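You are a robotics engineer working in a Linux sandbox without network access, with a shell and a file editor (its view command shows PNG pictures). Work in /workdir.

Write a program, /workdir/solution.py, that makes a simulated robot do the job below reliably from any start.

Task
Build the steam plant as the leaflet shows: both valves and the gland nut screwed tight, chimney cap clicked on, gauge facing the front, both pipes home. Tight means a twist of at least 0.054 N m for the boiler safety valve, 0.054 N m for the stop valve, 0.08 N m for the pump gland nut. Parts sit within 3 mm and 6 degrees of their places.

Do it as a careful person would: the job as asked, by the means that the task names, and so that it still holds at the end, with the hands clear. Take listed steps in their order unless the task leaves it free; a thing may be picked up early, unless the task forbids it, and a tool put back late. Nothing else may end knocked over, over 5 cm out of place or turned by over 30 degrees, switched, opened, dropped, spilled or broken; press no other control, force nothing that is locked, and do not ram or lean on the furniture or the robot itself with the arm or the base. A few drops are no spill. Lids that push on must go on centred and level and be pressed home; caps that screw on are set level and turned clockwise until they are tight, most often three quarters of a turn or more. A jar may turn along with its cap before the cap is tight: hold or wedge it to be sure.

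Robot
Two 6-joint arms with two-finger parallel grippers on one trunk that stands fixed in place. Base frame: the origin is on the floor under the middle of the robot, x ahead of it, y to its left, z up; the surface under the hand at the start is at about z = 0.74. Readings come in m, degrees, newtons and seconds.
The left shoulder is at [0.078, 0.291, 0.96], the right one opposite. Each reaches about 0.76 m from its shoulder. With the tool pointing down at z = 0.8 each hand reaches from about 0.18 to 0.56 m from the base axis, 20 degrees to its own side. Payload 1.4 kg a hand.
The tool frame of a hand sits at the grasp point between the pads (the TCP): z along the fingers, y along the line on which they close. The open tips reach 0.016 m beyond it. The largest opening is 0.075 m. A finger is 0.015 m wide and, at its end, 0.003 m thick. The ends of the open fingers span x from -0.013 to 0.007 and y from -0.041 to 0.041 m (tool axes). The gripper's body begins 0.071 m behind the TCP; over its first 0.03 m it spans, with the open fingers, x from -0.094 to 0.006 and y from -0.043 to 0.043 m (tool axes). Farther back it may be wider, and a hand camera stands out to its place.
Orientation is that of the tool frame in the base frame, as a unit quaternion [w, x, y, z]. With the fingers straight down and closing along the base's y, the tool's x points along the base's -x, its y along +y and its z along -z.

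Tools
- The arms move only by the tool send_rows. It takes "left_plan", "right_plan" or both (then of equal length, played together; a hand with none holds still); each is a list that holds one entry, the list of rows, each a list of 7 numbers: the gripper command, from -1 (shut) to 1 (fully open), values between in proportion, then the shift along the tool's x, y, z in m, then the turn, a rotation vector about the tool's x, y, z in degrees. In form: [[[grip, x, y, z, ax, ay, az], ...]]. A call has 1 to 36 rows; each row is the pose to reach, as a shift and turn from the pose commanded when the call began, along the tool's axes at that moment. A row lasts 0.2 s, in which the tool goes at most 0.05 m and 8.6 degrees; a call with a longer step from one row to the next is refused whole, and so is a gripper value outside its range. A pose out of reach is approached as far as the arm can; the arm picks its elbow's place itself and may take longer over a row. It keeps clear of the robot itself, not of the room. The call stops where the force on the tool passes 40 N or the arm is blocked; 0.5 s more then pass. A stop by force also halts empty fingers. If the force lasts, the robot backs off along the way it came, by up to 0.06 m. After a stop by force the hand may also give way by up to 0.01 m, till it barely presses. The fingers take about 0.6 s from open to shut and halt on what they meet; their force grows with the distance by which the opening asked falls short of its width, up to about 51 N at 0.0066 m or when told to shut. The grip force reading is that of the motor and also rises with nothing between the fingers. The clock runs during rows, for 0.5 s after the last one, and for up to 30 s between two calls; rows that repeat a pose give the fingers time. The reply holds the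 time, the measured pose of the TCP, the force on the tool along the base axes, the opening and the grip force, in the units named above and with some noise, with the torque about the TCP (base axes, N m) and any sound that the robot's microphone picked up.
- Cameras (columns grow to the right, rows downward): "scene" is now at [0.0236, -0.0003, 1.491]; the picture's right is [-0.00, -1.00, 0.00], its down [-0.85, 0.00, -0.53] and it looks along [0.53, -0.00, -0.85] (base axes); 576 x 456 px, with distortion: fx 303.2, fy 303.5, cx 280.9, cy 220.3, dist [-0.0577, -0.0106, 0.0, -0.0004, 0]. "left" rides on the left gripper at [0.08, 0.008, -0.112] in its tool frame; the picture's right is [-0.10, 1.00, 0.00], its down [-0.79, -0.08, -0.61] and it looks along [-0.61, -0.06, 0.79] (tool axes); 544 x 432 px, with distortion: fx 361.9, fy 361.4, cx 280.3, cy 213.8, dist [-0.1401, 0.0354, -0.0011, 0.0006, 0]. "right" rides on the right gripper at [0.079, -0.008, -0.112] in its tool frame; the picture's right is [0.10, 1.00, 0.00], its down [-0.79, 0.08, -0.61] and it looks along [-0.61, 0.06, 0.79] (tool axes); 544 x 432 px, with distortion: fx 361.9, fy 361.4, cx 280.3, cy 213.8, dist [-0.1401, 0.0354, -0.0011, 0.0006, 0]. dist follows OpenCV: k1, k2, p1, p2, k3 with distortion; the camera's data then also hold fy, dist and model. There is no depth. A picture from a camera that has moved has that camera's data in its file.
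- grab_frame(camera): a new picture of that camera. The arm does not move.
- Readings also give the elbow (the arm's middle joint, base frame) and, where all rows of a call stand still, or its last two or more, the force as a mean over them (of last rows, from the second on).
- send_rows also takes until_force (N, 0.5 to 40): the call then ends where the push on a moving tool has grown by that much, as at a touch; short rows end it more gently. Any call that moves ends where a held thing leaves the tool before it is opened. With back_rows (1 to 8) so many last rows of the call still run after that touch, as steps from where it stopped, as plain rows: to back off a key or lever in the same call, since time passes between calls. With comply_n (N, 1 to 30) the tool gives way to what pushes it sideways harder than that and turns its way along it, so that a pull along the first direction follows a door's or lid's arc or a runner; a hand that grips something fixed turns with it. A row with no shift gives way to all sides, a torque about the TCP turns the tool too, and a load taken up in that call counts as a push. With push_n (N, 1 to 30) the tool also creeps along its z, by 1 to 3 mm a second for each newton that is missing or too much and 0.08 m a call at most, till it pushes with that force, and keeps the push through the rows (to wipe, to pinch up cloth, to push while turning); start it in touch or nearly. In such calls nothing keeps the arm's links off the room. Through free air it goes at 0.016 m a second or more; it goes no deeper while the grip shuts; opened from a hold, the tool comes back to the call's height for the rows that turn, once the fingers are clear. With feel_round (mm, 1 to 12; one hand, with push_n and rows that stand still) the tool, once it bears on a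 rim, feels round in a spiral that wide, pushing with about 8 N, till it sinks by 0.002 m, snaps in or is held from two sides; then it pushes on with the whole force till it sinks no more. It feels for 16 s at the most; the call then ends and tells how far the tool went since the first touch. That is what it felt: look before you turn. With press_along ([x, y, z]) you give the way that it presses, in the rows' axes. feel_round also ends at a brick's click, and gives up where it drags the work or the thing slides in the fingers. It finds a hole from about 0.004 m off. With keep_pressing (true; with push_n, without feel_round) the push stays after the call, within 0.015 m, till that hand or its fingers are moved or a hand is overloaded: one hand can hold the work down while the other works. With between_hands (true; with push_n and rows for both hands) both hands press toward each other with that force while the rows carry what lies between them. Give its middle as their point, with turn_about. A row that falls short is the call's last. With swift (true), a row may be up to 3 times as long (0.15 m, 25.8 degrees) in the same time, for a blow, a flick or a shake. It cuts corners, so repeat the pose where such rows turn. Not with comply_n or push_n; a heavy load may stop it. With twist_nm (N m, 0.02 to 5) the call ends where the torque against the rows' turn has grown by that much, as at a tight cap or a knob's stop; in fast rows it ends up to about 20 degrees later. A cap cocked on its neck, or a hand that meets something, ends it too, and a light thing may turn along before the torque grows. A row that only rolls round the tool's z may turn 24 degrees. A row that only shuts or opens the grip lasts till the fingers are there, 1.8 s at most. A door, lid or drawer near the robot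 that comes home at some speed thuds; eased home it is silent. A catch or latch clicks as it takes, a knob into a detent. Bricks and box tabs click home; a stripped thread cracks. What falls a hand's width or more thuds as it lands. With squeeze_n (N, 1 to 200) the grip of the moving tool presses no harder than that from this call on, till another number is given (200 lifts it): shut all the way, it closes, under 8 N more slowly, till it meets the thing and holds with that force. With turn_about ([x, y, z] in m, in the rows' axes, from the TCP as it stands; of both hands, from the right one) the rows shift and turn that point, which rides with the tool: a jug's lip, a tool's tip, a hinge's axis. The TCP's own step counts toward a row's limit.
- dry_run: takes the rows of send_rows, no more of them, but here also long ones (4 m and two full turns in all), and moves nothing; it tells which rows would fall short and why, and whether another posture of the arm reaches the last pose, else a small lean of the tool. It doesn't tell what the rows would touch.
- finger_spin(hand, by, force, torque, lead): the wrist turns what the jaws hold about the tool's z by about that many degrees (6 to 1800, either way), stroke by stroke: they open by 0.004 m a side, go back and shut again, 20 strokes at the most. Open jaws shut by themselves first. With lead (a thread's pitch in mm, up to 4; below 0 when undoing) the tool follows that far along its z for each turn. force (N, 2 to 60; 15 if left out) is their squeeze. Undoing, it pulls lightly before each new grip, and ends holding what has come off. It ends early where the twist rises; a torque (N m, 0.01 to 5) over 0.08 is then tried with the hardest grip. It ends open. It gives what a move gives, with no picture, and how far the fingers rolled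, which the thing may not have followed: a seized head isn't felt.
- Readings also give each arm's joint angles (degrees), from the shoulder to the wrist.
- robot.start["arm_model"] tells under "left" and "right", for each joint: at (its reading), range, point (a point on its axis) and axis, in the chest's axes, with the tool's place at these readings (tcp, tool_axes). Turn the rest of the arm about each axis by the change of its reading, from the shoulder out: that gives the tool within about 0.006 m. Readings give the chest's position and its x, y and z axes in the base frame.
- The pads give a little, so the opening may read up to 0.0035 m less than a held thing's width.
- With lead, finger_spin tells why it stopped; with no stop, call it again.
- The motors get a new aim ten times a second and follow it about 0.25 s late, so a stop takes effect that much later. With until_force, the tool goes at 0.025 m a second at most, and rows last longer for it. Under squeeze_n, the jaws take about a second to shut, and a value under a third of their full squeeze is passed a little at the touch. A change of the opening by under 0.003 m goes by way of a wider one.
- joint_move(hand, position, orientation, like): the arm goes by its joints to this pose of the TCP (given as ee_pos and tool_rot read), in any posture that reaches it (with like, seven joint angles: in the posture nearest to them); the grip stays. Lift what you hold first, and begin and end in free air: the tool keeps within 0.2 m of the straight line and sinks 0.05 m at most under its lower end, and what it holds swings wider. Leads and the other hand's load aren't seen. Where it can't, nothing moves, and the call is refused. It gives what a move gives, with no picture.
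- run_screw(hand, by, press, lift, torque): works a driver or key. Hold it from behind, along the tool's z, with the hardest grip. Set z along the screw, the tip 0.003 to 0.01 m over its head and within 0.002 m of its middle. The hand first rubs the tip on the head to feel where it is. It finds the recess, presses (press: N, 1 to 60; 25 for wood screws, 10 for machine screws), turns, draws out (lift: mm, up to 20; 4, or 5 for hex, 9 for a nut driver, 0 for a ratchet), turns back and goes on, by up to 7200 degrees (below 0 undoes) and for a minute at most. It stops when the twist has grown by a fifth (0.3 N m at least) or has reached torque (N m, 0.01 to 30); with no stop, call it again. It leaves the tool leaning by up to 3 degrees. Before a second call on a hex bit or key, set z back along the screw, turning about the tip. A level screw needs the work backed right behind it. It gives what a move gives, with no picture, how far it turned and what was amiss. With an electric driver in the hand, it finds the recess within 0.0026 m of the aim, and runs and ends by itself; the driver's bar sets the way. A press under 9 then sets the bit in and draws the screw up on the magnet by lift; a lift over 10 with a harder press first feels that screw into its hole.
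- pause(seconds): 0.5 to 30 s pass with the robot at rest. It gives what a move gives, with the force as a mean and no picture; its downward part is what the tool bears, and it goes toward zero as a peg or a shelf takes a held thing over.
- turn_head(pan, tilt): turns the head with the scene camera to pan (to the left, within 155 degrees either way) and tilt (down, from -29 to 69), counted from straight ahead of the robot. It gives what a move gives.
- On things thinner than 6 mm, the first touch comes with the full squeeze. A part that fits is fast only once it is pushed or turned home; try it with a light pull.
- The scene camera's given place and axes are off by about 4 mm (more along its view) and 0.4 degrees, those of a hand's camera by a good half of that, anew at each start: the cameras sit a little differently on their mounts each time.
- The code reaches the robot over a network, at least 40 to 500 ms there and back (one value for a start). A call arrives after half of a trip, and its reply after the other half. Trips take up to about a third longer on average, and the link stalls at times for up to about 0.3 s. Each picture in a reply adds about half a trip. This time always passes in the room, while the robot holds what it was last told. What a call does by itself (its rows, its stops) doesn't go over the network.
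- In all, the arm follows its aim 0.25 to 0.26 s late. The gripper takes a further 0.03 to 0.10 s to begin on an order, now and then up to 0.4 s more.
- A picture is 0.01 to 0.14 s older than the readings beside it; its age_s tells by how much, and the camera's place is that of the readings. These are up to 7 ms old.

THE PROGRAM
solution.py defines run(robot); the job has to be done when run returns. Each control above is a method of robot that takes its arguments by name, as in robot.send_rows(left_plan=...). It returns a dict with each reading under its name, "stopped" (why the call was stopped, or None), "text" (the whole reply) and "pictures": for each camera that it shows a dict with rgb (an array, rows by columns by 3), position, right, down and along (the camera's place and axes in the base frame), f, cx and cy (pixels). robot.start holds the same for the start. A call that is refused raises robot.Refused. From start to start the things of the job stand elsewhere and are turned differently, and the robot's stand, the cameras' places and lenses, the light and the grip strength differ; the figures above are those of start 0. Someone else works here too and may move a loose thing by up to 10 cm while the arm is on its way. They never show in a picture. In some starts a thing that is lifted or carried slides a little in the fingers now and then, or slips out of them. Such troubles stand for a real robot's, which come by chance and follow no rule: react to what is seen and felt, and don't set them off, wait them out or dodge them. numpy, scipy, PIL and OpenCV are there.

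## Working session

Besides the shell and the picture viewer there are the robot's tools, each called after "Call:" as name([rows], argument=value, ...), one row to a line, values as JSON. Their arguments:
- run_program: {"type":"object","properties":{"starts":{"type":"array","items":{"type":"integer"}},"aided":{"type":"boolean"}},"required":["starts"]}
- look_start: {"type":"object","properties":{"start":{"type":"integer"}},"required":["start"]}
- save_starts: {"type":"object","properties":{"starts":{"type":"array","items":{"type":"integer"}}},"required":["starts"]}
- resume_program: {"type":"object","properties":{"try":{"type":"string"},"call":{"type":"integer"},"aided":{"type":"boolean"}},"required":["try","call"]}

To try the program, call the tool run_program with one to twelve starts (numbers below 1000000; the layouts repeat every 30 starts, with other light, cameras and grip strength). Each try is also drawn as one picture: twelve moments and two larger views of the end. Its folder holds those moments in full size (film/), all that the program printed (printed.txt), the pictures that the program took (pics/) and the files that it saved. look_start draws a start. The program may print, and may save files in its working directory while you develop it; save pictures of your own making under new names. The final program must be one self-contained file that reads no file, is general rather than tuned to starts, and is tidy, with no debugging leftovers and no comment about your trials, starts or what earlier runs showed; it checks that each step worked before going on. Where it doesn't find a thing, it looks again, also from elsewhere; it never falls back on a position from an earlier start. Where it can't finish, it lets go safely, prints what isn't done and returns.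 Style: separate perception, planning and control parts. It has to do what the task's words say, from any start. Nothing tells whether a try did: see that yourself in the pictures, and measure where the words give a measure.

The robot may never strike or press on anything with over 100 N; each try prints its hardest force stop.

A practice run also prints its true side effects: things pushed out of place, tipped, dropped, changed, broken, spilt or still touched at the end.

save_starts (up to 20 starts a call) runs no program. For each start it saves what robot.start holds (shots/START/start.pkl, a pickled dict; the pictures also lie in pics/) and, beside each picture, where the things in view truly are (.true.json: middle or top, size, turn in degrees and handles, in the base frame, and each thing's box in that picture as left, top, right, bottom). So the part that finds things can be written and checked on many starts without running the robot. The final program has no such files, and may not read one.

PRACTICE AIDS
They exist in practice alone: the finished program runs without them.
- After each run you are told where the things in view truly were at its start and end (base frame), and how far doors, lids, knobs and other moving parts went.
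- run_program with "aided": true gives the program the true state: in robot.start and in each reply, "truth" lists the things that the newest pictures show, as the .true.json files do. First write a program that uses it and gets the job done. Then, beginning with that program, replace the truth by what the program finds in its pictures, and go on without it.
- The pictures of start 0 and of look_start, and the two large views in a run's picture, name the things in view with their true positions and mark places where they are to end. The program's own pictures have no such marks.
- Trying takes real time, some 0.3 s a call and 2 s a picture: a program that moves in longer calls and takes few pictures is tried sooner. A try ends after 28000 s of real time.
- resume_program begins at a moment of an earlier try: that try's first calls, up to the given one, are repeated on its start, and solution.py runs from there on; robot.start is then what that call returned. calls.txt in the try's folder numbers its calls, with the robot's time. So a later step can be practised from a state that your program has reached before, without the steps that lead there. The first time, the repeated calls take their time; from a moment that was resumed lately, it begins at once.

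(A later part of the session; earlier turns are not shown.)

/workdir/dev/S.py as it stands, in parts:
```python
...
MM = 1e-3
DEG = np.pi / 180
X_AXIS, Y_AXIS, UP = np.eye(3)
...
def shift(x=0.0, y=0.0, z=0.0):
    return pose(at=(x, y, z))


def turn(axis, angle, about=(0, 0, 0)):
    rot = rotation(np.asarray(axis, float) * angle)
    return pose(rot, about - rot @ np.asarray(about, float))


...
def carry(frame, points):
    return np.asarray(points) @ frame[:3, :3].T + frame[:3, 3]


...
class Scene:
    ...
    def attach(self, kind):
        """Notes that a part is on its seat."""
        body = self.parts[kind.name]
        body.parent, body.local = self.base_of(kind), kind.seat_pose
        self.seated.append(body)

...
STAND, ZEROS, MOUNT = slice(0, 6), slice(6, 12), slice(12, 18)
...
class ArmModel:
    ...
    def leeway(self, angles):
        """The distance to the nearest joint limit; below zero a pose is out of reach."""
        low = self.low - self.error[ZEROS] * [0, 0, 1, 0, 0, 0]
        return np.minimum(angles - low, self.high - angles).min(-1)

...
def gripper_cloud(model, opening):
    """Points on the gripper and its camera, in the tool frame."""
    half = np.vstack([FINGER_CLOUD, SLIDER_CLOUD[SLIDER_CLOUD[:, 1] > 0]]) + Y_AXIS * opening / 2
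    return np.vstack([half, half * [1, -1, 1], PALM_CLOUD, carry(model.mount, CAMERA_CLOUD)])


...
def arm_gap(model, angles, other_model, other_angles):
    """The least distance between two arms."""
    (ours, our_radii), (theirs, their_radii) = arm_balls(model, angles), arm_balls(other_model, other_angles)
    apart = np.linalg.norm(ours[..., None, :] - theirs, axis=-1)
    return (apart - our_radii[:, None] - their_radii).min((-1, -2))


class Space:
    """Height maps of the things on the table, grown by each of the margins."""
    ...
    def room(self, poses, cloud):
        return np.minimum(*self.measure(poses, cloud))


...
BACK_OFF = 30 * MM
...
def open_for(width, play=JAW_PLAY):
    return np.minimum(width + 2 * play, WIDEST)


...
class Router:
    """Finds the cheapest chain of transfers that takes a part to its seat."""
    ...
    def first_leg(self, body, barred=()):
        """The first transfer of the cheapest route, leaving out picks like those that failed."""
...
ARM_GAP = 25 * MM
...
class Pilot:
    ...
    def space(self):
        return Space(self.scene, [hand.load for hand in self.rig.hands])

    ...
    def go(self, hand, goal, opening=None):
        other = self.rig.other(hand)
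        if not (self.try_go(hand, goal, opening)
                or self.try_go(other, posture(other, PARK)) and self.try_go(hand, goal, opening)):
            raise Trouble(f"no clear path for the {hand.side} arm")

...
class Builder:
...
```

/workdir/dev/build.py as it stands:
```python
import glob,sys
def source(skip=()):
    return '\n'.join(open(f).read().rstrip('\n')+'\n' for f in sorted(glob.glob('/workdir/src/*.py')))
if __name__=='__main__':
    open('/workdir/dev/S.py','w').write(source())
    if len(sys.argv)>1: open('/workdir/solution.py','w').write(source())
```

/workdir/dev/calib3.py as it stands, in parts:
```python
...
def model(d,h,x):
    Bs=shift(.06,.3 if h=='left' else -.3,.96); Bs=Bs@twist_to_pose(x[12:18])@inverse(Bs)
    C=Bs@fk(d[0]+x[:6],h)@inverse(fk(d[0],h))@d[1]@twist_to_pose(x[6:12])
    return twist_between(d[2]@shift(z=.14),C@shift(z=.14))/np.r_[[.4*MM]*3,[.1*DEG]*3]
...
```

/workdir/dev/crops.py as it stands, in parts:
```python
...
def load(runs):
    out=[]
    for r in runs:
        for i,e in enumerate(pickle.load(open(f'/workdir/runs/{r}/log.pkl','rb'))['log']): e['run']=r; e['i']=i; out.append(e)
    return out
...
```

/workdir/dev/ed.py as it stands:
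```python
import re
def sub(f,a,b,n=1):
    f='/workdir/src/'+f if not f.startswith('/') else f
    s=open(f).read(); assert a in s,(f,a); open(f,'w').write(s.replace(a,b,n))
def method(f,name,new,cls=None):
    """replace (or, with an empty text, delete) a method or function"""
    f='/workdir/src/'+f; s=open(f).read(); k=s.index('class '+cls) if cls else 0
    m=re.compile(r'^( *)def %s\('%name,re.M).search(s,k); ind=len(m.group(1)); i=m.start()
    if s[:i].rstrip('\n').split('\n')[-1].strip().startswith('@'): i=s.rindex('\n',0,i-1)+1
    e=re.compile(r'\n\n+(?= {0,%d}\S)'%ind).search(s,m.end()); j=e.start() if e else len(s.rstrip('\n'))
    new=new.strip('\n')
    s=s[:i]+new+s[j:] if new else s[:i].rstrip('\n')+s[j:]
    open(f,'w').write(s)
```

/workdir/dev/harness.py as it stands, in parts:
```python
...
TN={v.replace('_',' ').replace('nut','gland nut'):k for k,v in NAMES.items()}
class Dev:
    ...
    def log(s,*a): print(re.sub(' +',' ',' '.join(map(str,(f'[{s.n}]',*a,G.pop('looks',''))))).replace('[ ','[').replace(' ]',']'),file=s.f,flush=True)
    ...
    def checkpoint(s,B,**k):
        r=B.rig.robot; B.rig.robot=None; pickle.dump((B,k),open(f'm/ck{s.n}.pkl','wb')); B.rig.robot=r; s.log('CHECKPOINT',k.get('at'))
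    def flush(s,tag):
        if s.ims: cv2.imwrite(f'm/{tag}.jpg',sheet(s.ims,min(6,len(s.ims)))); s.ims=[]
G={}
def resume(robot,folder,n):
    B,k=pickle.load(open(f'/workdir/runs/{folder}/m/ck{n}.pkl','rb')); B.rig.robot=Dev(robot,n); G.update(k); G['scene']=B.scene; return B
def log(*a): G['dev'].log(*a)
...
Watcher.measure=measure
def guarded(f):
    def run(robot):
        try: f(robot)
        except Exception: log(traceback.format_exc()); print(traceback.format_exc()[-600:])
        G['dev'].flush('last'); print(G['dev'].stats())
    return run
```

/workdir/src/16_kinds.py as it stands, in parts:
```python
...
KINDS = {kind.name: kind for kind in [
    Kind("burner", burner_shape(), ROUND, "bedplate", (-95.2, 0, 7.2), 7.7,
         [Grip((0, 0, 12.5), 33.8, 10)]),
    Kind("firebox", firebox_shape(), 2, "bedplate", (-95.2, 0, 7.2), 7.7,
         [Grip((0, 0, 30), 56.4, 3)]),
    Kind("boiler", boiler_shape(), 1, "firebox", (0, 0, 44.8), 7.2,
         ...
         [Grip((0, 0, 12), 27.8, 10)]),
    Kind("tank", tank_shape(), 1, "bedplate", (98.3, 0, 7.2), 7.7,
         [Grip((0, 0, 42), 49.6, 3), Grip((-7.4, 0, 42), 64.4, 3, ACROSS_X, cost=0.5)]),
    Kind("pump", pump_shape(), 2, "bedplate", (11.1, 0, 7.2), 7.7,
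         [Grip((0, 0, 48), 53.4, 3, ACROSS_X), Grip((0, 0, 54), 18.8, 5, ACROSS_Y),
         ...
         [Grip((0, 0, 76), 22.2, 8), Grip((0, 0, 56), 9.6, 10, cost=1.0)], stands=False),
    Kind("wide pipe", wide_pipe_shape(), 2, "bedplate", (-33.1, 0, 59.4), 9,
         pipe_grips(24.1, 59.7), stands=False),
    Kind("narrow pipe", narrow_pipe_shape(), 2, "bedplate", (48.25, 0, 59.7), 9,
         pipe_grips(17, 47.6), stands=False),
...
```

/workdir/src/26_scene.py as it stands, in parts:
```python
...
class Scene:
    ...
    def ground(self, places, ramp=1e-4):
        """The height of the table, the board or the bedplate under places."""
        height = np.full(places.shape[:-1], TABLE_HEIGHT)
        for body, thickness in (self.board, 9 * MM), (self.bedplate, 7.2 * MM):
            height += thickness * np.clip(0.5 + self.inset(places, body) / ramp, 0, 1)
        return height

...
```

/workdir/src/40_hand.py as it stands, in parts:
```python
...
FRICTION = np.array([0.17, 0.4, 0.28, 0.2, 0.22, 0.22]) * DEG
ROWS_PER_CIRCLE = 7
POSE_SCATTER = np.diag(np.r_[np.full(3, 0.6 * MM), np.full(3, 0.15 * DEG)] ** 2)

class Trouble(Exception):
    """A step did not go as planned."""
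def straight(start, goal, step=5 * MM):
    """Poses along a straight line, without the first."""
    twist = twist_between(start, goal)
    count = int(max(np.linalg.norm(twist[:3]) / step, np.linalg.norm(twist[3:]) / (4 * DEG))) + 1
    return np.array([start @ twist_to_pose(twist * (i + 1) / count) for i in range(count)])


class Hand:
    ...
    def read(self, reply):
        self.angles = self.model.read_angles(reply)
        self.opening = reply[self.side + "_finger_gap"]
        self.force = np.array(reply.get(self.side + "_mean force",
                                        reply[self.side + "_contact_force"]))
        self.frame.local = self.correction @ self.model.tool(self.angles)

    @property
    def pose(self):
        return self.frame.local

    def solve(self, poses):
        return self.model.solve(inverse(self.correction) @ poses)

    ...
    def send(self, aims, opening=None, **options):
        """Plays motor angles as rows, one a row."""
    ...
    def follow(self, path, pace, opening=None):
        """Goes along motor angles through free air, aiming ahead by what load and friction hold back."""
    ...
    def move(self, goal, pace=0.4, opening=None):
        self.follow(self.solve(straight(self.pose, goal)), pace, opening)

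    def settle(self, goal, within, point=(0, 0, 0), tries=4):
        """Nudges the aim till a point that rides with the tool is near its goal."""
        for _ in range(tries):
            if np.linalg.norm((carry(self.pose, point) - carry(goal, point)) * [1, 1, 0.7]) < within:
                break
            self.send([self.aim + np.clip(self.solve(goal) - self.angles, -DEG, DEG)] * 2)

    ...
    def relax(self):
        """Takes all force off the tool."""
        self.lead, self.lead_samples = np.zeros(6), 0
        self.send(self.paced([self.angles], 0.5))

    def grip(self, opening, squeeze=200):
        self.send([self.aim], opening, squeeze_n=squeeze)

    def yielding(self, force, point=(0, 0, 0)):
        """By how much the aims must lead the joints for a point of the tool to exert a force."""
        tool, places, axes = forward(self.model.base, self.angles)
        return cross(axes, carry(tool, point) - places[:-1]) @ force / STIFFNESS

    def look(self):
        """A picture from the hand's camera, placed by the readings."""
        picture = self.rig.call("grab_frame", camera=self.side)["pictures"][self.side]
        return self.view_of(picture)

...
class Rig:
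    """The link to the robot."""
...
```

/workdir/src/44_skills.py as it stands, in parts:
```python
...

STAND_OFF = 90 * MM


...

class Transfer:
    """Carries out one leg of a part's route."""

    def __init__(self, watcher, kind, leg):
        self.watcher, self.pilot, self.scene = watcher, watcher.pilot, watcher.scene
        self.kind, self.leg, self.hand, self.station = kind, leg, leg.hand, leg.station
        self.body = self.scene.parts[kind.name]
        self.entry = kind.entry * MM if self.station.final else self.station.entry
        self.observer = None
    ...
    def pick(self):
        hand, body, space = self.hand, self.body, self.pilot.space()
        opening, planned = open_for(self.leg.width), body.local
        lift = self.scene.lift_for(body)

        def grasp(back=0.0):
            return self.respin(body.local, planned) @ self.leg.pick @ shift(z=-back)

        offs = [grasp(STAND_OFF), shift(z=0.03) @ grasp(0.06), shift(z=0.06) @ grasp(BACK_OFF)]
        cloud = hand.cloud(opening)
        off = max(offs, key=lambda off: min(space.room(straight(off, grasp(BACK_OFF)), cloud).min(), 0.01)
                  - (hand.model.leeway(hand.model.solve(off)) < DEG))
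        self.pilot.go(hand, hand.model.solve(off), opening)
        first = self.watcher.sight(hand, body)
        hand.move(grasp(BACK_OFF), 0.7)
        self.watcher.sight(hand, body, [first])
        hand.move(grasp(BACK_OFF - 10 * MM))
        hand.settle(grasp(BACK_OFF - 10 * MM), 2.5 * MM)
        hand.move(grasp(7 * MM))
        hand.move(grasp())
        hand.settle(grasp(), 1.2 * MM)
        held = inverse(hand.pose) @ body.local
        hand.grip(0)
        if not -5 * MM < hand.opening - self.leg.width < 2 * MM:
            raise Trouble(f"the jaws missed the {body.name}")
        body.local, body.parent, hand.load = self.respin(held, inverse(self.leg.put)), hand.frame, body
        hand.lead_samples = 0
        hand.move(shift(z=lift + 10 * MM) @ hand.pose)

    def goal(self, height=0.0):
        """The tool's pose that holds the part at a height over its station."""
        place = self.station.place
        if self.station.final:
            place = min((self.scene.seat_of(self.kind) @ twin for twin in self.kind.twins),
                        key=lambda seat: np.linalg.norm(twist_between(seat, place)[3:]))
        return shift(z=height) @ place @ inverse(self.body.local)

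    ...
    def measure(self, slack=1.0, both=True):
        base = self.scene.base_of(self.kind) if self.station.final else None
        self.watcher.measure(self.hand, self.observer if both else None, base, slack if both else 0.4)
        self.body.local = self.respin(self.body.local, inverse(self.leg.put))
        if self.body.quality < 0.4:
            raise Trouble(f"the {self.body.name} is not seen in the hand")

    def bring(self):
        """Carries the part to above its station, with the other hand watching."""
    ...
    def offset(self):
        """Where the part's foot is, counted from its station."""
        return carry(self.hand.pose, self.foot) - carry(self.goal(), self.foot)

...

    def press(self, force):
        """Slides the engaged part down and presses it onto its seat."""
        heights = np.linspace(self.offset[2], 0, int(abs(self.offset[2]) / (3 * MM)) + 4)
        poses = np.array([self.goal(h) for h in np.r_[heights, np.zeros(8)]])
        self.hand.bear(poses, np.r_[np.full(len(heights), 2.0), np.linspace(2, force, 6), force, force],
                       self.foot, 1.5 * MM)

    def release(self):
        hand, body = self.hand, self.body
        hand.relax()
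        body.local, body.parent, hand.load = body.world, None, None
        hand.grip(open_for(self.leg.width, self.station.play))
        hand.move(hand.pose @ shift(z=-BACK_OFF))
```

View /workdir/start0/pics/000_scene.png

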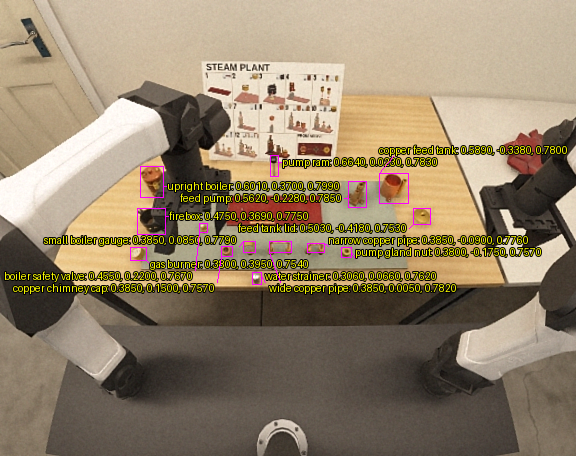

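```bash
cd /workdir && cat > /tmp/e.py <<'EOF'
import sys; sys.path.insert(0,'dev')
from ed import *
sub('16_kinds.py','(-95.2, 0, 7.2), 7.7','(-95.2, 0, 8), 7',2)
sub('16_kinds.py','(98.3, 0, 7.2), 7.7','(98.3, 0, 8), 7')
sub('16_kinds.py','(11.1, 0, 7.2), 7.7','(11.1, 0, 8), 7')
sub('16_kinds.py','(-33.1, 0, 59.4)','(-33.1, 0, 60.2)')
sub('16_kinds.py','(48.25, 0, 59.7)','(48.25, 0, 60.5)')
sub('26_scene.py','(self.bedplate, 7.2 * MM)','(self.bedplate, 8 * MM)')
sub('40_hand.py','ROWS_PER_CIRCLE = 7\n','')
method('40_hand.py','bear','''
    def bear(self, poses, forces, point):
        """Goes through poses, one a row, with a point of the tool bearing down."""
        if self.send(self.solve(poses) + self.lead + np.outer(forces, self.yielding(-UP, point)))["stopped"]:
            raise Trouble(f"the {self.side} arm was stopped while pressing")
''')
f='44_skills.py'
sub(f,'''class Transfer:''','''def stand_off(space, hand, grasp, cloud):
    """The pose from which a grasp is best approached, and to which the hand draws back."""
    near = grasp @ shift(z=-BACK_OFF)
    options = [shift(z=up) @ grasp @ shift(z=-back)
               for up, back in ((0, 0.09), (0.03, 0.06), (0.06, BACK_OFF), (0, 0.06))]
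    return max(options, key=lambda option: min(space.room(straight(near, option), cloud).min(), 0.01)
               - (hand.model.leeway(hand.model.solve(option)) < DEG))


def stirred(poses, point, radius, swing):
    """The poses with a circling and a swinging about the upright through a point laid over them."""
    rows = np.arange(len(poses))
    fade = np.minimum(rows[::-1] / 3, 1)
    circle = radius * fade * np.exp(2j * np.pi * rows / 9)
    yaws = swing * fade * np.sin(np.pi * rows / 2)
    return np.array([shift(step.real, step.imag) @ turn(UP, yaw, carry(tool, point)) @ tool
                     for step, yaw, tool in zip(circle, yaws, poses)])


class Transfer:''')
sub(f,'STAND_OFF = 90 * MM\n','STIR_ROWS, STIR_RADIUS, STIR_FORCE = 20, 1.5 * MM, 2.5\n')
sub(f,'''        offs = [grasp(STAND_OFF), shift(z=0.03) @ grasp(0.06), shift(z=0.06) @ grasp(BACK_OFF)]
        cloud = hand.cloud(opening)
        off = max(offs, key=lambda off: min(space.room(straight(off, grasp(BACK_OFF)), cloud).min(), 0.01)
                  - (hand.model.leeway(hand.model.solve(off)) < DEG))
        self.pilot.go(hand, hand.model.solve(off), opening)
''','''        self.pilot.go(hand, hand.model.solve(stand_off(space, hand, grasp(), hand.cloud(opening))), opening)
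''')
method(f,'engage','''
    def touch_down(self):
        hand, entry = self.hand, self.entry
        hand.move(self.goal(entry + 7 * MM))
        hand.move(self.goal(entry + 3 * MM))
        hand.settle(self.goal(entry + 2.5 * MM), 1.5 * MM, self.foot, tries=2)
        hand.bear(np.array([self.goal(entry - 1.5 * MM)] * 3), np.ones(3), self.foot)

    def engage(self):
        """Lowers the part onto the rim of its seat and stirs it there till it sinks in."""
        for attempt in range(9):
            if attempt % 3 == 0 or np.hypot(*self.offset[:2]) > 4.5 * MM:
                self.touch_down()
                centre = np.zeros(3)
            poses = [shift(*centre) @ self.goal(min(self.offset[2], self.entry))] * STIR_ROWS
            self.hand.bear(stirred(poses, self.foot, STIR_RADIUS, 3.5 * DEG),
                           np.minimum(np.arange(STIR_ROWS) / 8, 1) * STIR_FORCE, self.foot)
            self.measure()
            if self.offset[2] < self.entry - 2.5 * MM and np.hypot(*self.offset[:2]) < 2 * MM:
                return
            centre = np.clip(centre - 0.7 * self.offset * [1, 1, 0], -4 * MM, 4 * MM)
        raise Trouble(f"the {self.body.name} does not go in")
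''')
method(f,'press','''
    def press(self, force):
        """Slides the part down and presses it onto its station."""
        heights = np.linspace(self.offset[2], 0, int(abs(self.offset[2]) / (3 * MM)) + 3)
        poses = [self.goal(height) for height in np.r_[heights, np.zeros(8)]]
        forces = np.r_[np.full(len(heights), min(force, STIR_FORCE)),
                       np.linspace(min(force, STIR_FORCE), force, 6), force, force]
        self.hand.bear(stirred(poses, self.foot, *np.array([MM, 1.5 * DEG]) * bool(self.entry)), forces, self.foot)
''')
method(f,'release','''
    def release(self):
        hand, body = self.hand, self.body
        hand.relax()
        body.local, body.parent, hand.load = body.world, None, None
        hand.grip(open_for(self.leg.width, self.station.play))
        grasp = hand.pose
        hand.move(grasp @ shift(z=-BACK_OFF))
        hand.move(stand_off(Space(self.scene, [body]), hand, grasp, hand.cloud()), 0.7)
''')
EOF
python3 /tmp/e.py && python3 dev/build.py && cat > solution.py <<'EOF'
import sys; sys.path.insert(0,'/workdir/dev')
from harness import *
@guarded
def run(robot):
    B=resume(robot,'014_start9',122); D=B.rig.robot; sc=B.scene
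    for b in sc.seated: b.local=KINDS[b.name].seat_pose
    h=B.rig.hands[0]; h.move(h.pose@shift(z=-.06))
    k=KINDS['safety valve']; leg=Router(sc,B.rig.hands,k).first_leg(sc.parts[k.name]); T=Transfer(B.watcher,k,leg)
    T.pick(); T.bring(); D.checkpoint(B,at='hover',T=T)
    T.touch_down(); T.measure()
    for i in range(2):
        poses=[T.goal(min(T.offset[2],T.entry))]*20
        T.hand.bear(stirred(poses,T.foot,STIR_RADIUS,3.5*DEG),np.minimum(np.arange(20)/8,1)*2.5,T.foot); T.measure(); log(D.truth.get(TN[k.name]))
    D.checkpoint(B,at='in',T=T)
EOF
grep -n "CHECKPOINT\|LEG" runs/014_start9/log.txt; tail -3 runs/014_start9/calls.txt
```

```text
1:[38] === LEG burner left final pick 1@-105 put 0@-5 width 34 
25:[60] CHECKPOINT burner 
26:[60] === LEG firebox left final pick 0@115 put 0@-5 width 56 
53:[87] CHECKPOINT firebox 
54:[87] === LEG boiler left final pick 0@-65 put 0@-5 width 56 
86:[122] CHECKPOINT boiler 
87:[122] === LEG safety valve left final pick 9@2 put 10@-31 width 16 
121 194.5 s send_rows
122 195.8 s send_rows
123 200.6 s send_rows
```

Call:
resume_program(try="014_start9", call=122, aided=true)

```text
start 9: the program ran to its end; ended at 234 s after 28 calls; force stops 0; side effects: sp valve is still touched; picture: runs/017_start9/film.png
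truly, at the start (base frame, m): gas burner middle [0.373, -0.049, 0.758], turned -176.0 degrees; firebox middle [0.291, 0.359, 0.775], turned -121.0 degrees; upright boiler middle [0.482, 0.337, 0.799], turned 88.0 degrees; tall chimney middle [0.54, 0.27, 0.786], turned -95.0 degrees; small boiler gauge middle [0.335, 0.135, 0.779], turned -90.0 degrees; feed pump middle [0.379, -0.414, 0.776], turned -129.0 degrees; pump ram middle [0.291, -0.006, 0.755], turned -52.0 degrees; copper feed tank middle [0.419, -0.211, 0.78], turned 3.0 degrees; water strainer middle [0.408, -0.339, 0.762], turned 23.0 degrees; feed tank lid middle [0.266, -0.226, 0.758], turned 49.0 degrees; wide copper pipe middle [0.335, 0.055, 0.782], turned -90.0 degrees; narrow copper pipe middle [0.335, -0.04, 0.776], turned -90.0 degrees; boiler safety valve middle [0.405, 0.27, 0.767], turned -90.0 degrees; stop valve middle [0.482, 0.251, 0.763], turned 37.0 degrees; copper chimney cap middle [0.335, 0.2, 0.757], turned -90.0 degrees; pump gland nut middle [0.346, -0.121, 0.757], turned 129.0 degrees
truly, at the end (base frame, m): gas burner middle [0.47, 0.165, 0.766], turned -177.0 degrees; firebox middle [0.47, 0.165, 0.783], turned -90.0 degrees; upright boiler middle [0.468, 0.17, 0.86], turned -93.0 degrees; tall chimney middle [0.54, 0.27, 0.786], turned -95.0 degrees; small boiler gauge middle [0.335, 0.135, 0.779], turned -90.0 degrees; feed pump middle [0.379, -0.414, 0.776], turned -129.0 degrees; pump ram middle [0.29, -0.005, 0.754], turned -54.0 degrees; copper feed tank middle [0.419, -0.211, 0.78], turned 3.0 degrees; water strainer middle [0.408, -0.339, 0.762], turned 23.0 degrees; feed tank lid middle [0.265, -0.226, 0.758], turned 49.0 degrees; wide copper pipe middle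 [0.335, 0.055, 0.782], turned -90.0 degrees; narrow copper pipe middle [0.335, -0.04, 0.776], turned -90.0 degrees; boiler safety valve middle [0.477, 0.185, 0.916], turned -119.0 degrees; stop valve middle [0.482, 0.251, 0.763], turned 37.0 degrees; copper chimney cap middle [0.335, 0.2, 0.757], turned -90.0 degrees; pump gland nut middle [0.346, -0.121, 0.757], turned 129.0 degrees
calls 150 pics 10 sim 234s real 44s waiting 42s cpu 3s
```

```bash
cd /workdir; cut -c1-250 runs/017_start9/log.txt; sed -n 72,86p runs/014_start9/log.txt | cut -c1-220
```

```text
[123] 5 l gap 68.7 F[-8. 2. -2.] 
[123] === LEG safety valve left final pick 9@2 put 10@-15 width 16 
[124] 13 l gap 28.1 F[-1. -0. 0.] tcp-part[-12.2 -1.2 90.7] 
[125] sight safety valve q 0.72 moved [-0.5 0.4 0.4] l[-0.1 -0.9 -0.1]
[126] 4 l gap 28.1 F[-2. 1. 2.] tcp-part[-5.9 -0.4 28.1] 
[127] sight safety valve q 0.74 moved [0.2 -0.2 -0.1] l[-0.1 2.1 -0.1]
[128] 2 l gap 28.1 F[-0. 1. 1.] tcp-part[-3.3 0.2 19.7] 
[129] 2 l gap 28.1 F[-1. -0. 1.] tcp-part[-1.8 0.8 6.6] 
[130] 2 l gap 28.1 F[-1. 1. 0.] tcp-part[0. 0.3 -0.7] 
[131] 1 l gap 14.6 F[2. 0. 1.] tcp-part[0.1 -0.1 -0.6] 
[132] 4 l gap 14.6 F[-0. -1. -1.] off[-65.4 85.5 -104.] rot[-0.7 0.1 29.7] 
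[133] 7 r gap 74.5 F[-1. -1. -1.] 
[134] 12 l gap 14.6 F[-5. 1. -2.] off[-0.1 1.4 20.5] rot[0. -0.3 0.] 
[135] 2 l gap 14.6 F[1. 0. -0.] off[1. -1.5 15.7] rot[-0.1 0.1 -0.] 
[137] measure safety valve q 0.73 in hand [0.9 0.5 0.1] [0.8 -1. -0.2] base [-0.6 0.3 -0.2 -0.5 -0.2 -0.2] l gap 14.6 F[1. 0. -0.] off[-0.8 -2.3 16.2] rot[-0.8 -1.4 0.5] l[-0.4 -0. 0.2] r[-1.1 0.4 0.5]
[137] CHECKPOINT hover 
[138] 2 l gap 14.6 F[4. -1. 1.] off[-0.8 -1.3 15.6] rot[-0.1 -0.2 0.] 
[139] 2 l gap 14.6 F[3. -1. 6.] off[-0.3 -0.5 15.] rot[-0.2 -0.2 -0.] 
[140] 2 l gap 14.6 F[2. -2. 8.] off[-0.1 -0.1 14.8] rot[-0.3 -0.5 -0.1] 
[141] 2 l gap 14.6 F[-2. 1. 7.] off[0.1 -0.1 14.6] rot[-0.2 -0.5 -0.1] 
[142] 3 l gap 14.6 F[2. 0. 6.] off[-0.1 -0.8 14.9] rot[-0.3 -0.6 -0.1] 
[144] measure safety valve q 0.74 in hand [0. 0.1 0.] [-0.1 0.1 -0.] base [-0.3 0.1 -0. -0.8 -0.2 -0.1] l gap 14.6 F[2. 0. 6.] off[-1.4 -1.9 15.1] rot[-0.2 -1.3 -0.1] l[-0. -0.5 0.] r[0. 0. -0.2]
[145] 20 l gap 14.6 F[0. -1. 7.] off[-0.2 -1. 15.] rot[-0.1 -0.6 -0.3] 
[147] measure safety valve q 0.72 in hand [0. -0. -0.1] [-0.2 0.2 0.1] base [-0.2 -0.1 -0.3 -0.8 -0.5 0.1] l gap 14.6 F[0. -1. 7.] off[-1.7 -2.6 15.4] rot[0.6 -1.2 -0.6] l[-0.4 -0.8 -0.2] r[0.3 -0. 0.4]
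[147] {'name': 'boiler safety valve', 'centre': [0.473, 0.185, 0.922], 'size': [0.017, 0.016, 0.031], 'yaw': -120.0, 'tilt': 2, 'foot_top_z': [0.906, 0.938]} 
[148] 20 l gap 14.6 F[1. -1. 5.] off[2.2 -3.2 9.7] rot[-0.4 -0.7 0.1] 
[150] measure safety valve q 0.69 in hand [-0.2 0.1 0.3] [-0. -0.6 -0.] base [-0.3 0. -0.2 -0.4 -0.4 0.4] l gap 14.6 F[1. -1. 5.] off[2.5 -3.9 9.5] rot[-0.1 -1.6 -0.3] l[0.4 0.4 -0.2] r[-0.1 -0. 0.1]
[150] {'name': 'boiler safety valve', 'centre': [0.477, 0.185, 0.916], 'size': [0.017, 0.016, 0.031], 'yaw': -119.0, 'tilt': 2, 'foot_top_z': [0.9, 0.932]} 
[150] CHECKPOINT in 
[107] 21 l gap 54.1 F[-2. 0. -1.] off[2.4 -1.8 7.7] rot[-0.3 -0.7 -0.6] 
[108] measure boiler q 0.60 in hand [0.2 0. -0.4] [-0. -0.1 0.] base [-0.2 0.1 0.3 -0.1 -0. -0.1] l gap 54.1 F[-2. 0. -1.] off[2.7 -1.7 8.3] rot[-0.4 -0.9 -0.5] l[0.3 0.1 0.5]
[109] 21 l gap 54.1 F[-2. 1. -0.] off[1. -1.2 7.7] rot[-0.2 -0.9 -0.4] 
[111] measure boiler q 0.67 in hand [-0.1 -0.1 0.3] [0.1 0.1 -0.] base [-0. 0.1 -0.2 0.1 -0. 0.] l gap 54.1 F[-2. 1. -0.] off[1.1 -1.2 7.4] rot[-0.1 -0.7 -0.5] l[0.1 0.1 0.] r[-0.1 0.3 0.6]
[112] 21 l gap 54.1 F[-3. 2. -2.] off[0.4 0.2 7.6] rot[-0.1 -0.5 -0.5] 
[113] measure boiler q 0.61 in hand [0.1 0.1 -0.3] [-0.1 -0.2 0.] base [-0.1 0. 0.1 -0.1 -0. 0.1] l gap 54.1 F[-3. 2. -2.] off[0.5 -0.9 7.7] rot[-0.1 -0.8 -0.8] l[-0.1 -1.1 -0.1]
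[114] 21 l gap 54.1 F[-2. 1. -4.] off[0.3 -0.2 1.4] rot[-0. -0.3 -0.7] 
[116] measure boiler q 0.66 in hand [-0.1 -0.1 0.4] [0.1 0.2 0.] base [0.2 -0.2 -0.1 0.1 -0.1 -0.4] l gap 54.1 F[-2. 1. -4.] off[0.5 0.4 0.7] rot[0.2 0.1 -0.2] l[0.3 0.6 -0.2] r[-0. -0. 0.1]
[117] 12 l gap 54.1 F[2. -0. 3.] off[1. -0.7 -0.1] rot[0.1 -0.2 -0.3] 
[119] measure boiler q 0.66 in hand [0. 0. -0.] [-0. 0. -0.1] base [0.1 -0. -0.1 0.1 -0. -0.1] l gap 54.1 F[2. -0. 3.] off[0.6 0.4 0.7] rot[0.2 0. -0.1] l[-0.5 1. 0.9] r[-0.1 0. 0.]
[120] 2 l gap 54.1 F[2. -0. -1.] off[1. 2.1 1.1] rot[0.2 0. 0.2] 
[121] 1 l gap 68.0 F[-1. 0. -0.] tcp-part[0.5 -2.4 -2.3] 
[122] 3 l gap 68.0 F[1. -1. -0.] tcp-part[0. -1.6 26.4] 
[122] truth {'name': 'upright boiler', 'centre': [0.47, 0.156, 0.852], 'size': [0.072, 0.086, 0.1], 'yaw': -91.0, 'tilt': 0, 'foot_top_z': [0.802, 0.902]} 
[122] CHECKPOINT boiler 
```

View /workdir/runs/017_start9/m/last.jpg

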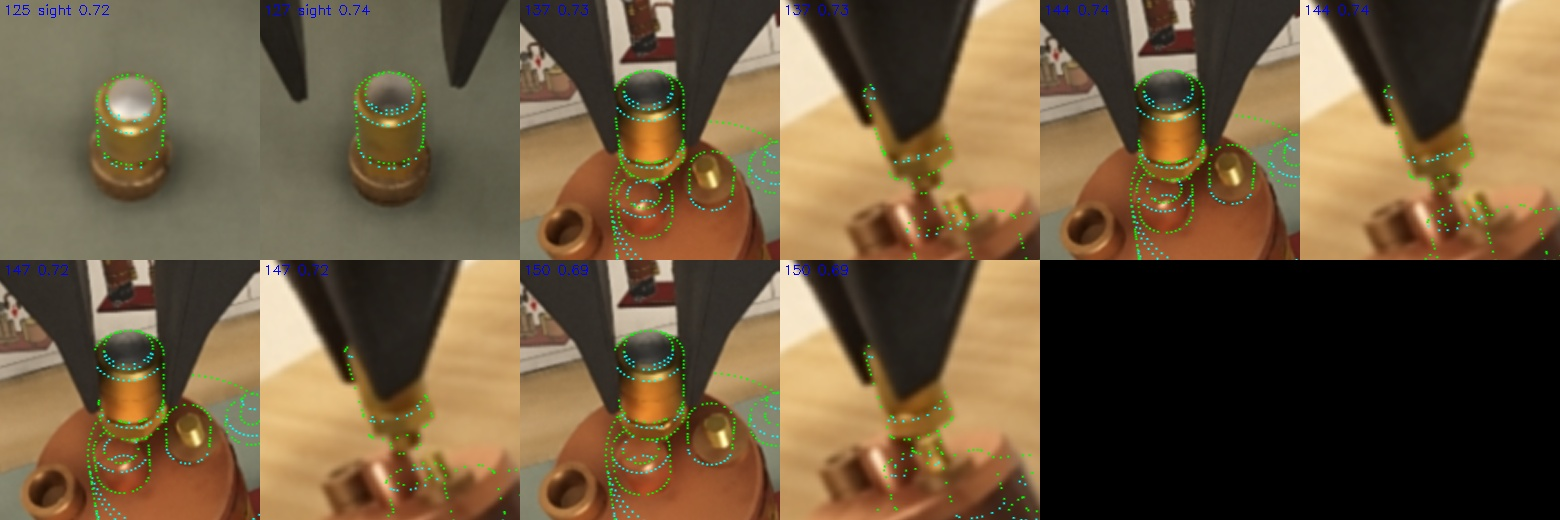

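```bash
cd /workdir; ls runs/017_start9/film runs/017_start9/pics; cat runs/017_start9/calls.txt | tail -30 | tr '\n' ';'
```

```text
runs/017_start9/film:
00_132s.png
01_140s.png
02_149s.png
03_157s.png
04_165s.png
05_176s.png
06_187s.png
07_197s.png
08_208s.png
09_219s.png
10_234s.png
11_234s.png

runs/017_start9/pics:
157_left.json
157_left.png
159_left.json
159_left.png
169_left.json
169_left.png
170_right.json
170_right.png
177_left.json
177_left.png
178_right.json
178_right.png
180_left.json
180_left.png
181_right.json
181_right.png
184_left.json
184_left.png
185_right.json
185_right.png
121 194.1 s send_rows;122 195.4 s send_rows;123 197.2 s send_rows;124 200.8 s send_rows;125 201.0 s grab_frame;126 202.8 s send_rows;127 203.0 s grab_frame;128 204.4 s send_rows;129 205.5 s send_rows;130 206.6 s send_rows;131 207.7 s send_rows;132 209.2 s send_rows;133 211.5 s send_rows;134 214.8 s send_rows;135 215.9 s send_rows;136 216.1 s grab_frame;137 216.4 s grab_frame;138 217.8 s send_rows;139 218.9 s send_rows;140 220.0 s send_rows;141 221.2 s send_rows;142 222.4 s send_rows;143 222.7 s grab_frame;144 223.1 s grab_frame;145 228.1 s send_rows;146 228.3 s grab_frame;147 228.6 s grab_frame;148 233.6 s send_rows;149 233.8 s grab_frame;150 234.2 s grab_frame;
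```

View /workdir/runs/017_start9/film.png

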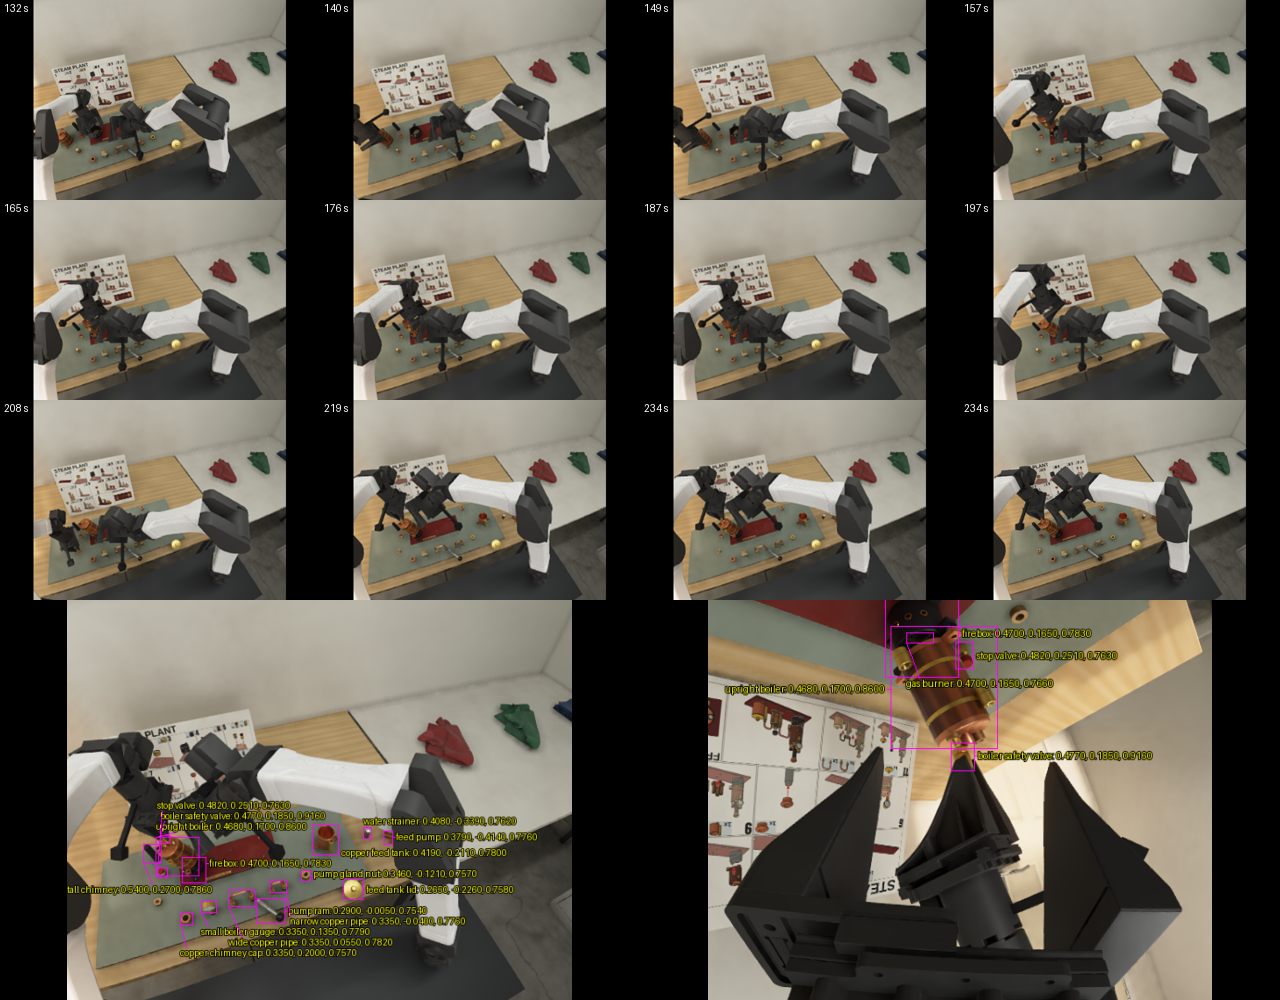

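```bash
cd /workdir/dev && cat > /tmp/t.py <<'EOF'
import sys; sys.path.insert(0,'/workdir/dev')
from harness import *
B,k=pickle.load(open('/workdir/runs/014_start9/m/ck122.pkl','rb')); h=B.rig.hands[0]
P=straight(h.pose,h.pose@shift(z=-.06)); q=h.solve(P)
print(h.model.leeway(q)/DEG); print(((h.correction@h.model.tool(q))-P)[:,:3,3]*1e3)
print(h.model.low/DEG,h.model.high/DEG, h.model.error[ZEROS]/DEG); print(q[[0,-1]]/DEG)
EOF
python3 /tmp/t.py
```

```text
[13.05 12.05 11.03 10.    8.94  7.86  6.75  5.62  4.45  3.25  2.01  0.73 -0.61]
[[0.06 0.03 0.03]
 [0.06 0.03 0.03]
 [0.06 0.03 0.03]
 [0.06 0.03 0.03]
 [0.06 0.03 0.03]
 [0.06 0.03 0.03]
 [0.06 0.03 0.03]
 [0.06 0.03 0.04]
 [0.06 0.03 0.04]
 [0.06 0.03 0.04]
 [0.06 0.03 0.04]
 [0.06 0.03 0.04]
 [0.06 0.03 0.04]]
[-173.    -88.    -60.24 -178.    -88.   -118.  ] [148. 118.  85.  -2.  88. 118.] [-0.23  0.17  0.2  -1.76  1.62  0.75]
[[-20.81  48.33 -31.7  -15.05  -1.79 -40.  ]
 [-20.77  49.61 -46.65  -1.39  -1.78 -40.04]]
```

```bash
cd /workdir && cat > solution.py <<'EOF'
import sys; sys.path.insert(0,'/workdir/dev')
from harness import *
@guarded
def run(robot):
    r=robot.grab_frame(camera='left')
    print([t for t in r['truth'] if 'upright' in t['name']])
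EOF
```

```text
(no output)
```

Call:
resume_program(try="014_start9", call=122, aided=true)

```text
start 9: the program crashed; ended at 196 s after 1 calls; force stops 0; side effects: none; picture: runs/018_start9/film.png
truly, at the start (base frame, m): gas burner middle [0.373, -0.049, 0.758], turned -176.0 degrees; firebox middle [0.291, 0.359, 0.775], turned -121.0 degrees; upright boiler middle [0.482, 0.337, 0.799], turned 88.0 degrees; tall chimney middle [0.54, 0.27, 0.786], turned -95.0 degrees; small boiler gauge middle [0.335, 0.135, 0.779], turned -90.0 degrees; feed pump middle [0.379, -0.414, 0.776], turned -129.0 degrees; pump ram middle [0.291, -0.006, 0.755], turned -52.0 degrees; copper feed tank middle [0.419, -0.211, 0.78], turned 3.0 degrees; water strainer middle [0.408, -0.339, 0.762], turned 23.0 degrees; feed tank lid middle [0.266, -0.226, 0.758], turned 49.0 degrees; wide copper pipe middle [0.335, 0.055, 0.782], turned -90.0 degrees; narrow copper pipe middle [0.335, -0.04, 0.776], turned -90.0 degrees; boiler safety valve middle [0.405, 0.27, 0.767], turned -90.0 degrees; stop valve middle [0.482, 0.251, 0.763], turned 37.0 degrees; copper chimney cap middle [0.335, 0.2, 0.757], turned -90.0 degrees; pump gland nut middle [0.346, -0.121, 0.757], turned 129.0 degrees
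truly, at the end (base frame, m): firebox middle [0.47, 0.165, 0.783], turned -90.0 degrees; upright boiler middle [0.468, 0.17, 0.86], turned -94.0 degrees; tall chimney middle [0.54, 0.27, 0.786], turned -95.0 degrees; small boiler gauge middle [0.335, 0.135, 0.779], turned -90.0 degrees; feed pump middle [0.379, -0.414, 0.776], turned -129.0 degrees; pump ram middle [0.29, -0.005, 0.754], turned -54.0 degrees; copper feed tank middle [0.419, -0.211, 0.78], turned 3.0 degrees; water strainer middle [0.408, -0.339, 0.762], turned 23.0 degrees; feed tank lid middle [0.265, -0.226, 0.758], turned 49.0 degrees; wide copper pipe middle [0.335, 0.055, 0.782], turned -90.0 degrees; narrow copper pipe middle [0.335, -0.04, 0.776], turned -90.0 degrees; boiler safety valve middle [0.405, 0.27, 0.767], turned -90.0 degrees; stop valve middle [0.482, 0.251, 0.763], turned 37.0 degrees; copper chimney cap middle [0.335, 0.2, 0.757], turned -90.0 degrees; pump gland nut middle [0.346, -0.121, 0.757], turned 129.0 degrees; plant bedplate middle [0.47, 0.07, 0.756], turned -90.0 degrees
[{'name': 'upright boiler', 'centre': [0.468, 0.17, 0.86], 'size': [0.072, 0.086, 0.1], 'yaw': -94.0, 'tilt': 15, 'foot_top_z': [0.801, 0.918]}]
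Traceback (most recent call last):
  File "/workdir/dev/harness.py", line 80, in run
    G['dev'].flush('last'); print(G['dev'].stats())
    ~^^^^^^^
KeyError: 'dev'
```

```bash
cd /workdir
cat > /tmp/e.py <<'EOF'
import sys; sys.path.insert(0,'dev')
from ed import *
f='44_skills.py'
sub(f,'''    def release(self):''','''    def stroke_range(self):
        """The turns about the part's axis, highest first, through which the hand can swing freely."""
        hand, other = self.hand, self.pilot.rig.other(self.hand)
        turns = np.arange(75, -76, -STROKE_STEP) * DEG
        tools = np.array([self.swung(angle, 0) for angle in turns])
        angles = hand.model.solve(tools)
        cloud = gripper_cloud(hand.model, open_for(self.leg.width))
        free = ((hand.model.leeway(angles) > 4 * DEG) & (self.pilot.space().room(tools, cloud) > 2 * MM)
                & (arm_gap(hand.model, angles, other.model, other.angles) > ARM_GAP / 2))
        free[len(turns) // 2] = True
        runs = np.cumsum(~free)
        return turns[free & (runs == runs[len(turns) // 2])]

    def swung(self, angle, height):
        tool = self.goal(height)
        return turn(UP, angle, carry(tool, self.foot)) @ tool

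    def release(self):''')
sub(f,'STIR_ROWS,','STROKE_STEP = 5\nSTIR_ROWS,')
sub('40_hand.py','''        self.frame.local = self.correction @ self.model.tool(self.angles)
''','''        self.torque = np.array(reply[self.side + "_torque"])
        self.frame.local = self.correction @ self.model.tool(self.angles)
''')
sub('/workdir/dev/harness.py','''def guarded(f):''','''def truth(name):
    t=G['dev'].truth.get(TN[name]); return t and f"TRUE {t['centre']} yaw {t['yaw']} tilt {t.get('tilt')} z {t['foot_top_z']}"
START=int(os.getcwd().split('start')[-1]) if '_start' in os.getcwd() else None
def guarded(f):''')
EOF
python3 /tmp/e.py && python3 dev/build.py && cat > solution.py <<'EOF'
import sys; sys.path.insert(0,'/workdir/dev')
from harness import *
def screw(T,D):
    h=T.hand; turns=T.stroke_range(); log('range',turns[[0,-1]]/DEG); total=0; now=0
    for s in range(14):
        z=T.offset[2]; way=turns[turns<=now]
        h.bear(np.array([T.swung(a,z) for a in np.r_[way,way[-1]]]),np.full(len(way)+1,1.5),T.foot); total+=way[0]-way[-1]
        log('STROKE',s,f'total {total/DEG:.0f} torque {h.torque}')
        z=T.offset[2]; h.relax(); T.body.local,T.body.parent,held=T.body.world,None,T.body.local; h.load=None
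        h.grip(open_for(T.leg.width)); T.body.local,T.body.parent,h.load=held,h.frame,T.body
        h.follow(h.solve(np.array([T.swung(a,z) for a in turns[::-1]])),0.7); h.settle(T.swung(turns[0],z),1.2*MM,T.foot); now=turns[0]
        h.grip(0,10); T.measure(slack=2); log(truth(T.kind.name),truth(T.kind.base))
@guarded
def run(robot):
    D=Dev(robot); B=Builder(Rig(D)); sc=B.scene
    names={9:['firebox','boiler','safety valve','stop valve','gauge','chimney','cap'],39:['tank','pump','strainer','gland nut','lid','ram','narrow pipe']}[START]
    for name in names:
        k=KINDS[name]
        for _ in range(4):
            T=Transfer(B.watcher,k,Router(sc,B.rig.hands,k).first_leg(sc.parts[name]))
            T.pick(); T.bring()
            if k.torque and T.station.final:
                T.touch_down()
                for i in range(2):
                    T.hand.bear(stirred([T.goal(min(T.offset[2],T.entry))]*20,T.foot,STIR_RADIUS,3.5*DEG),np.minimum(np.arange(20)/8,1)*2.5,T.foot); T.measure(); log(truth(name))
                T.hand.grip(0,10); screw(T,D)
            else:
                if T.entry: T.engage()
                T.press(12 if name=='cap' else 5 if T.entry else 1); T.measure(); log(truth(name))
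            T.release(); B.watcher.look(T.hand); log('RELEASED',truth(name)); D.flush(f'{D.n}_{name}')
            if T.station.final: sc.attach(k); break
EOF
```

```text
(no output)
```

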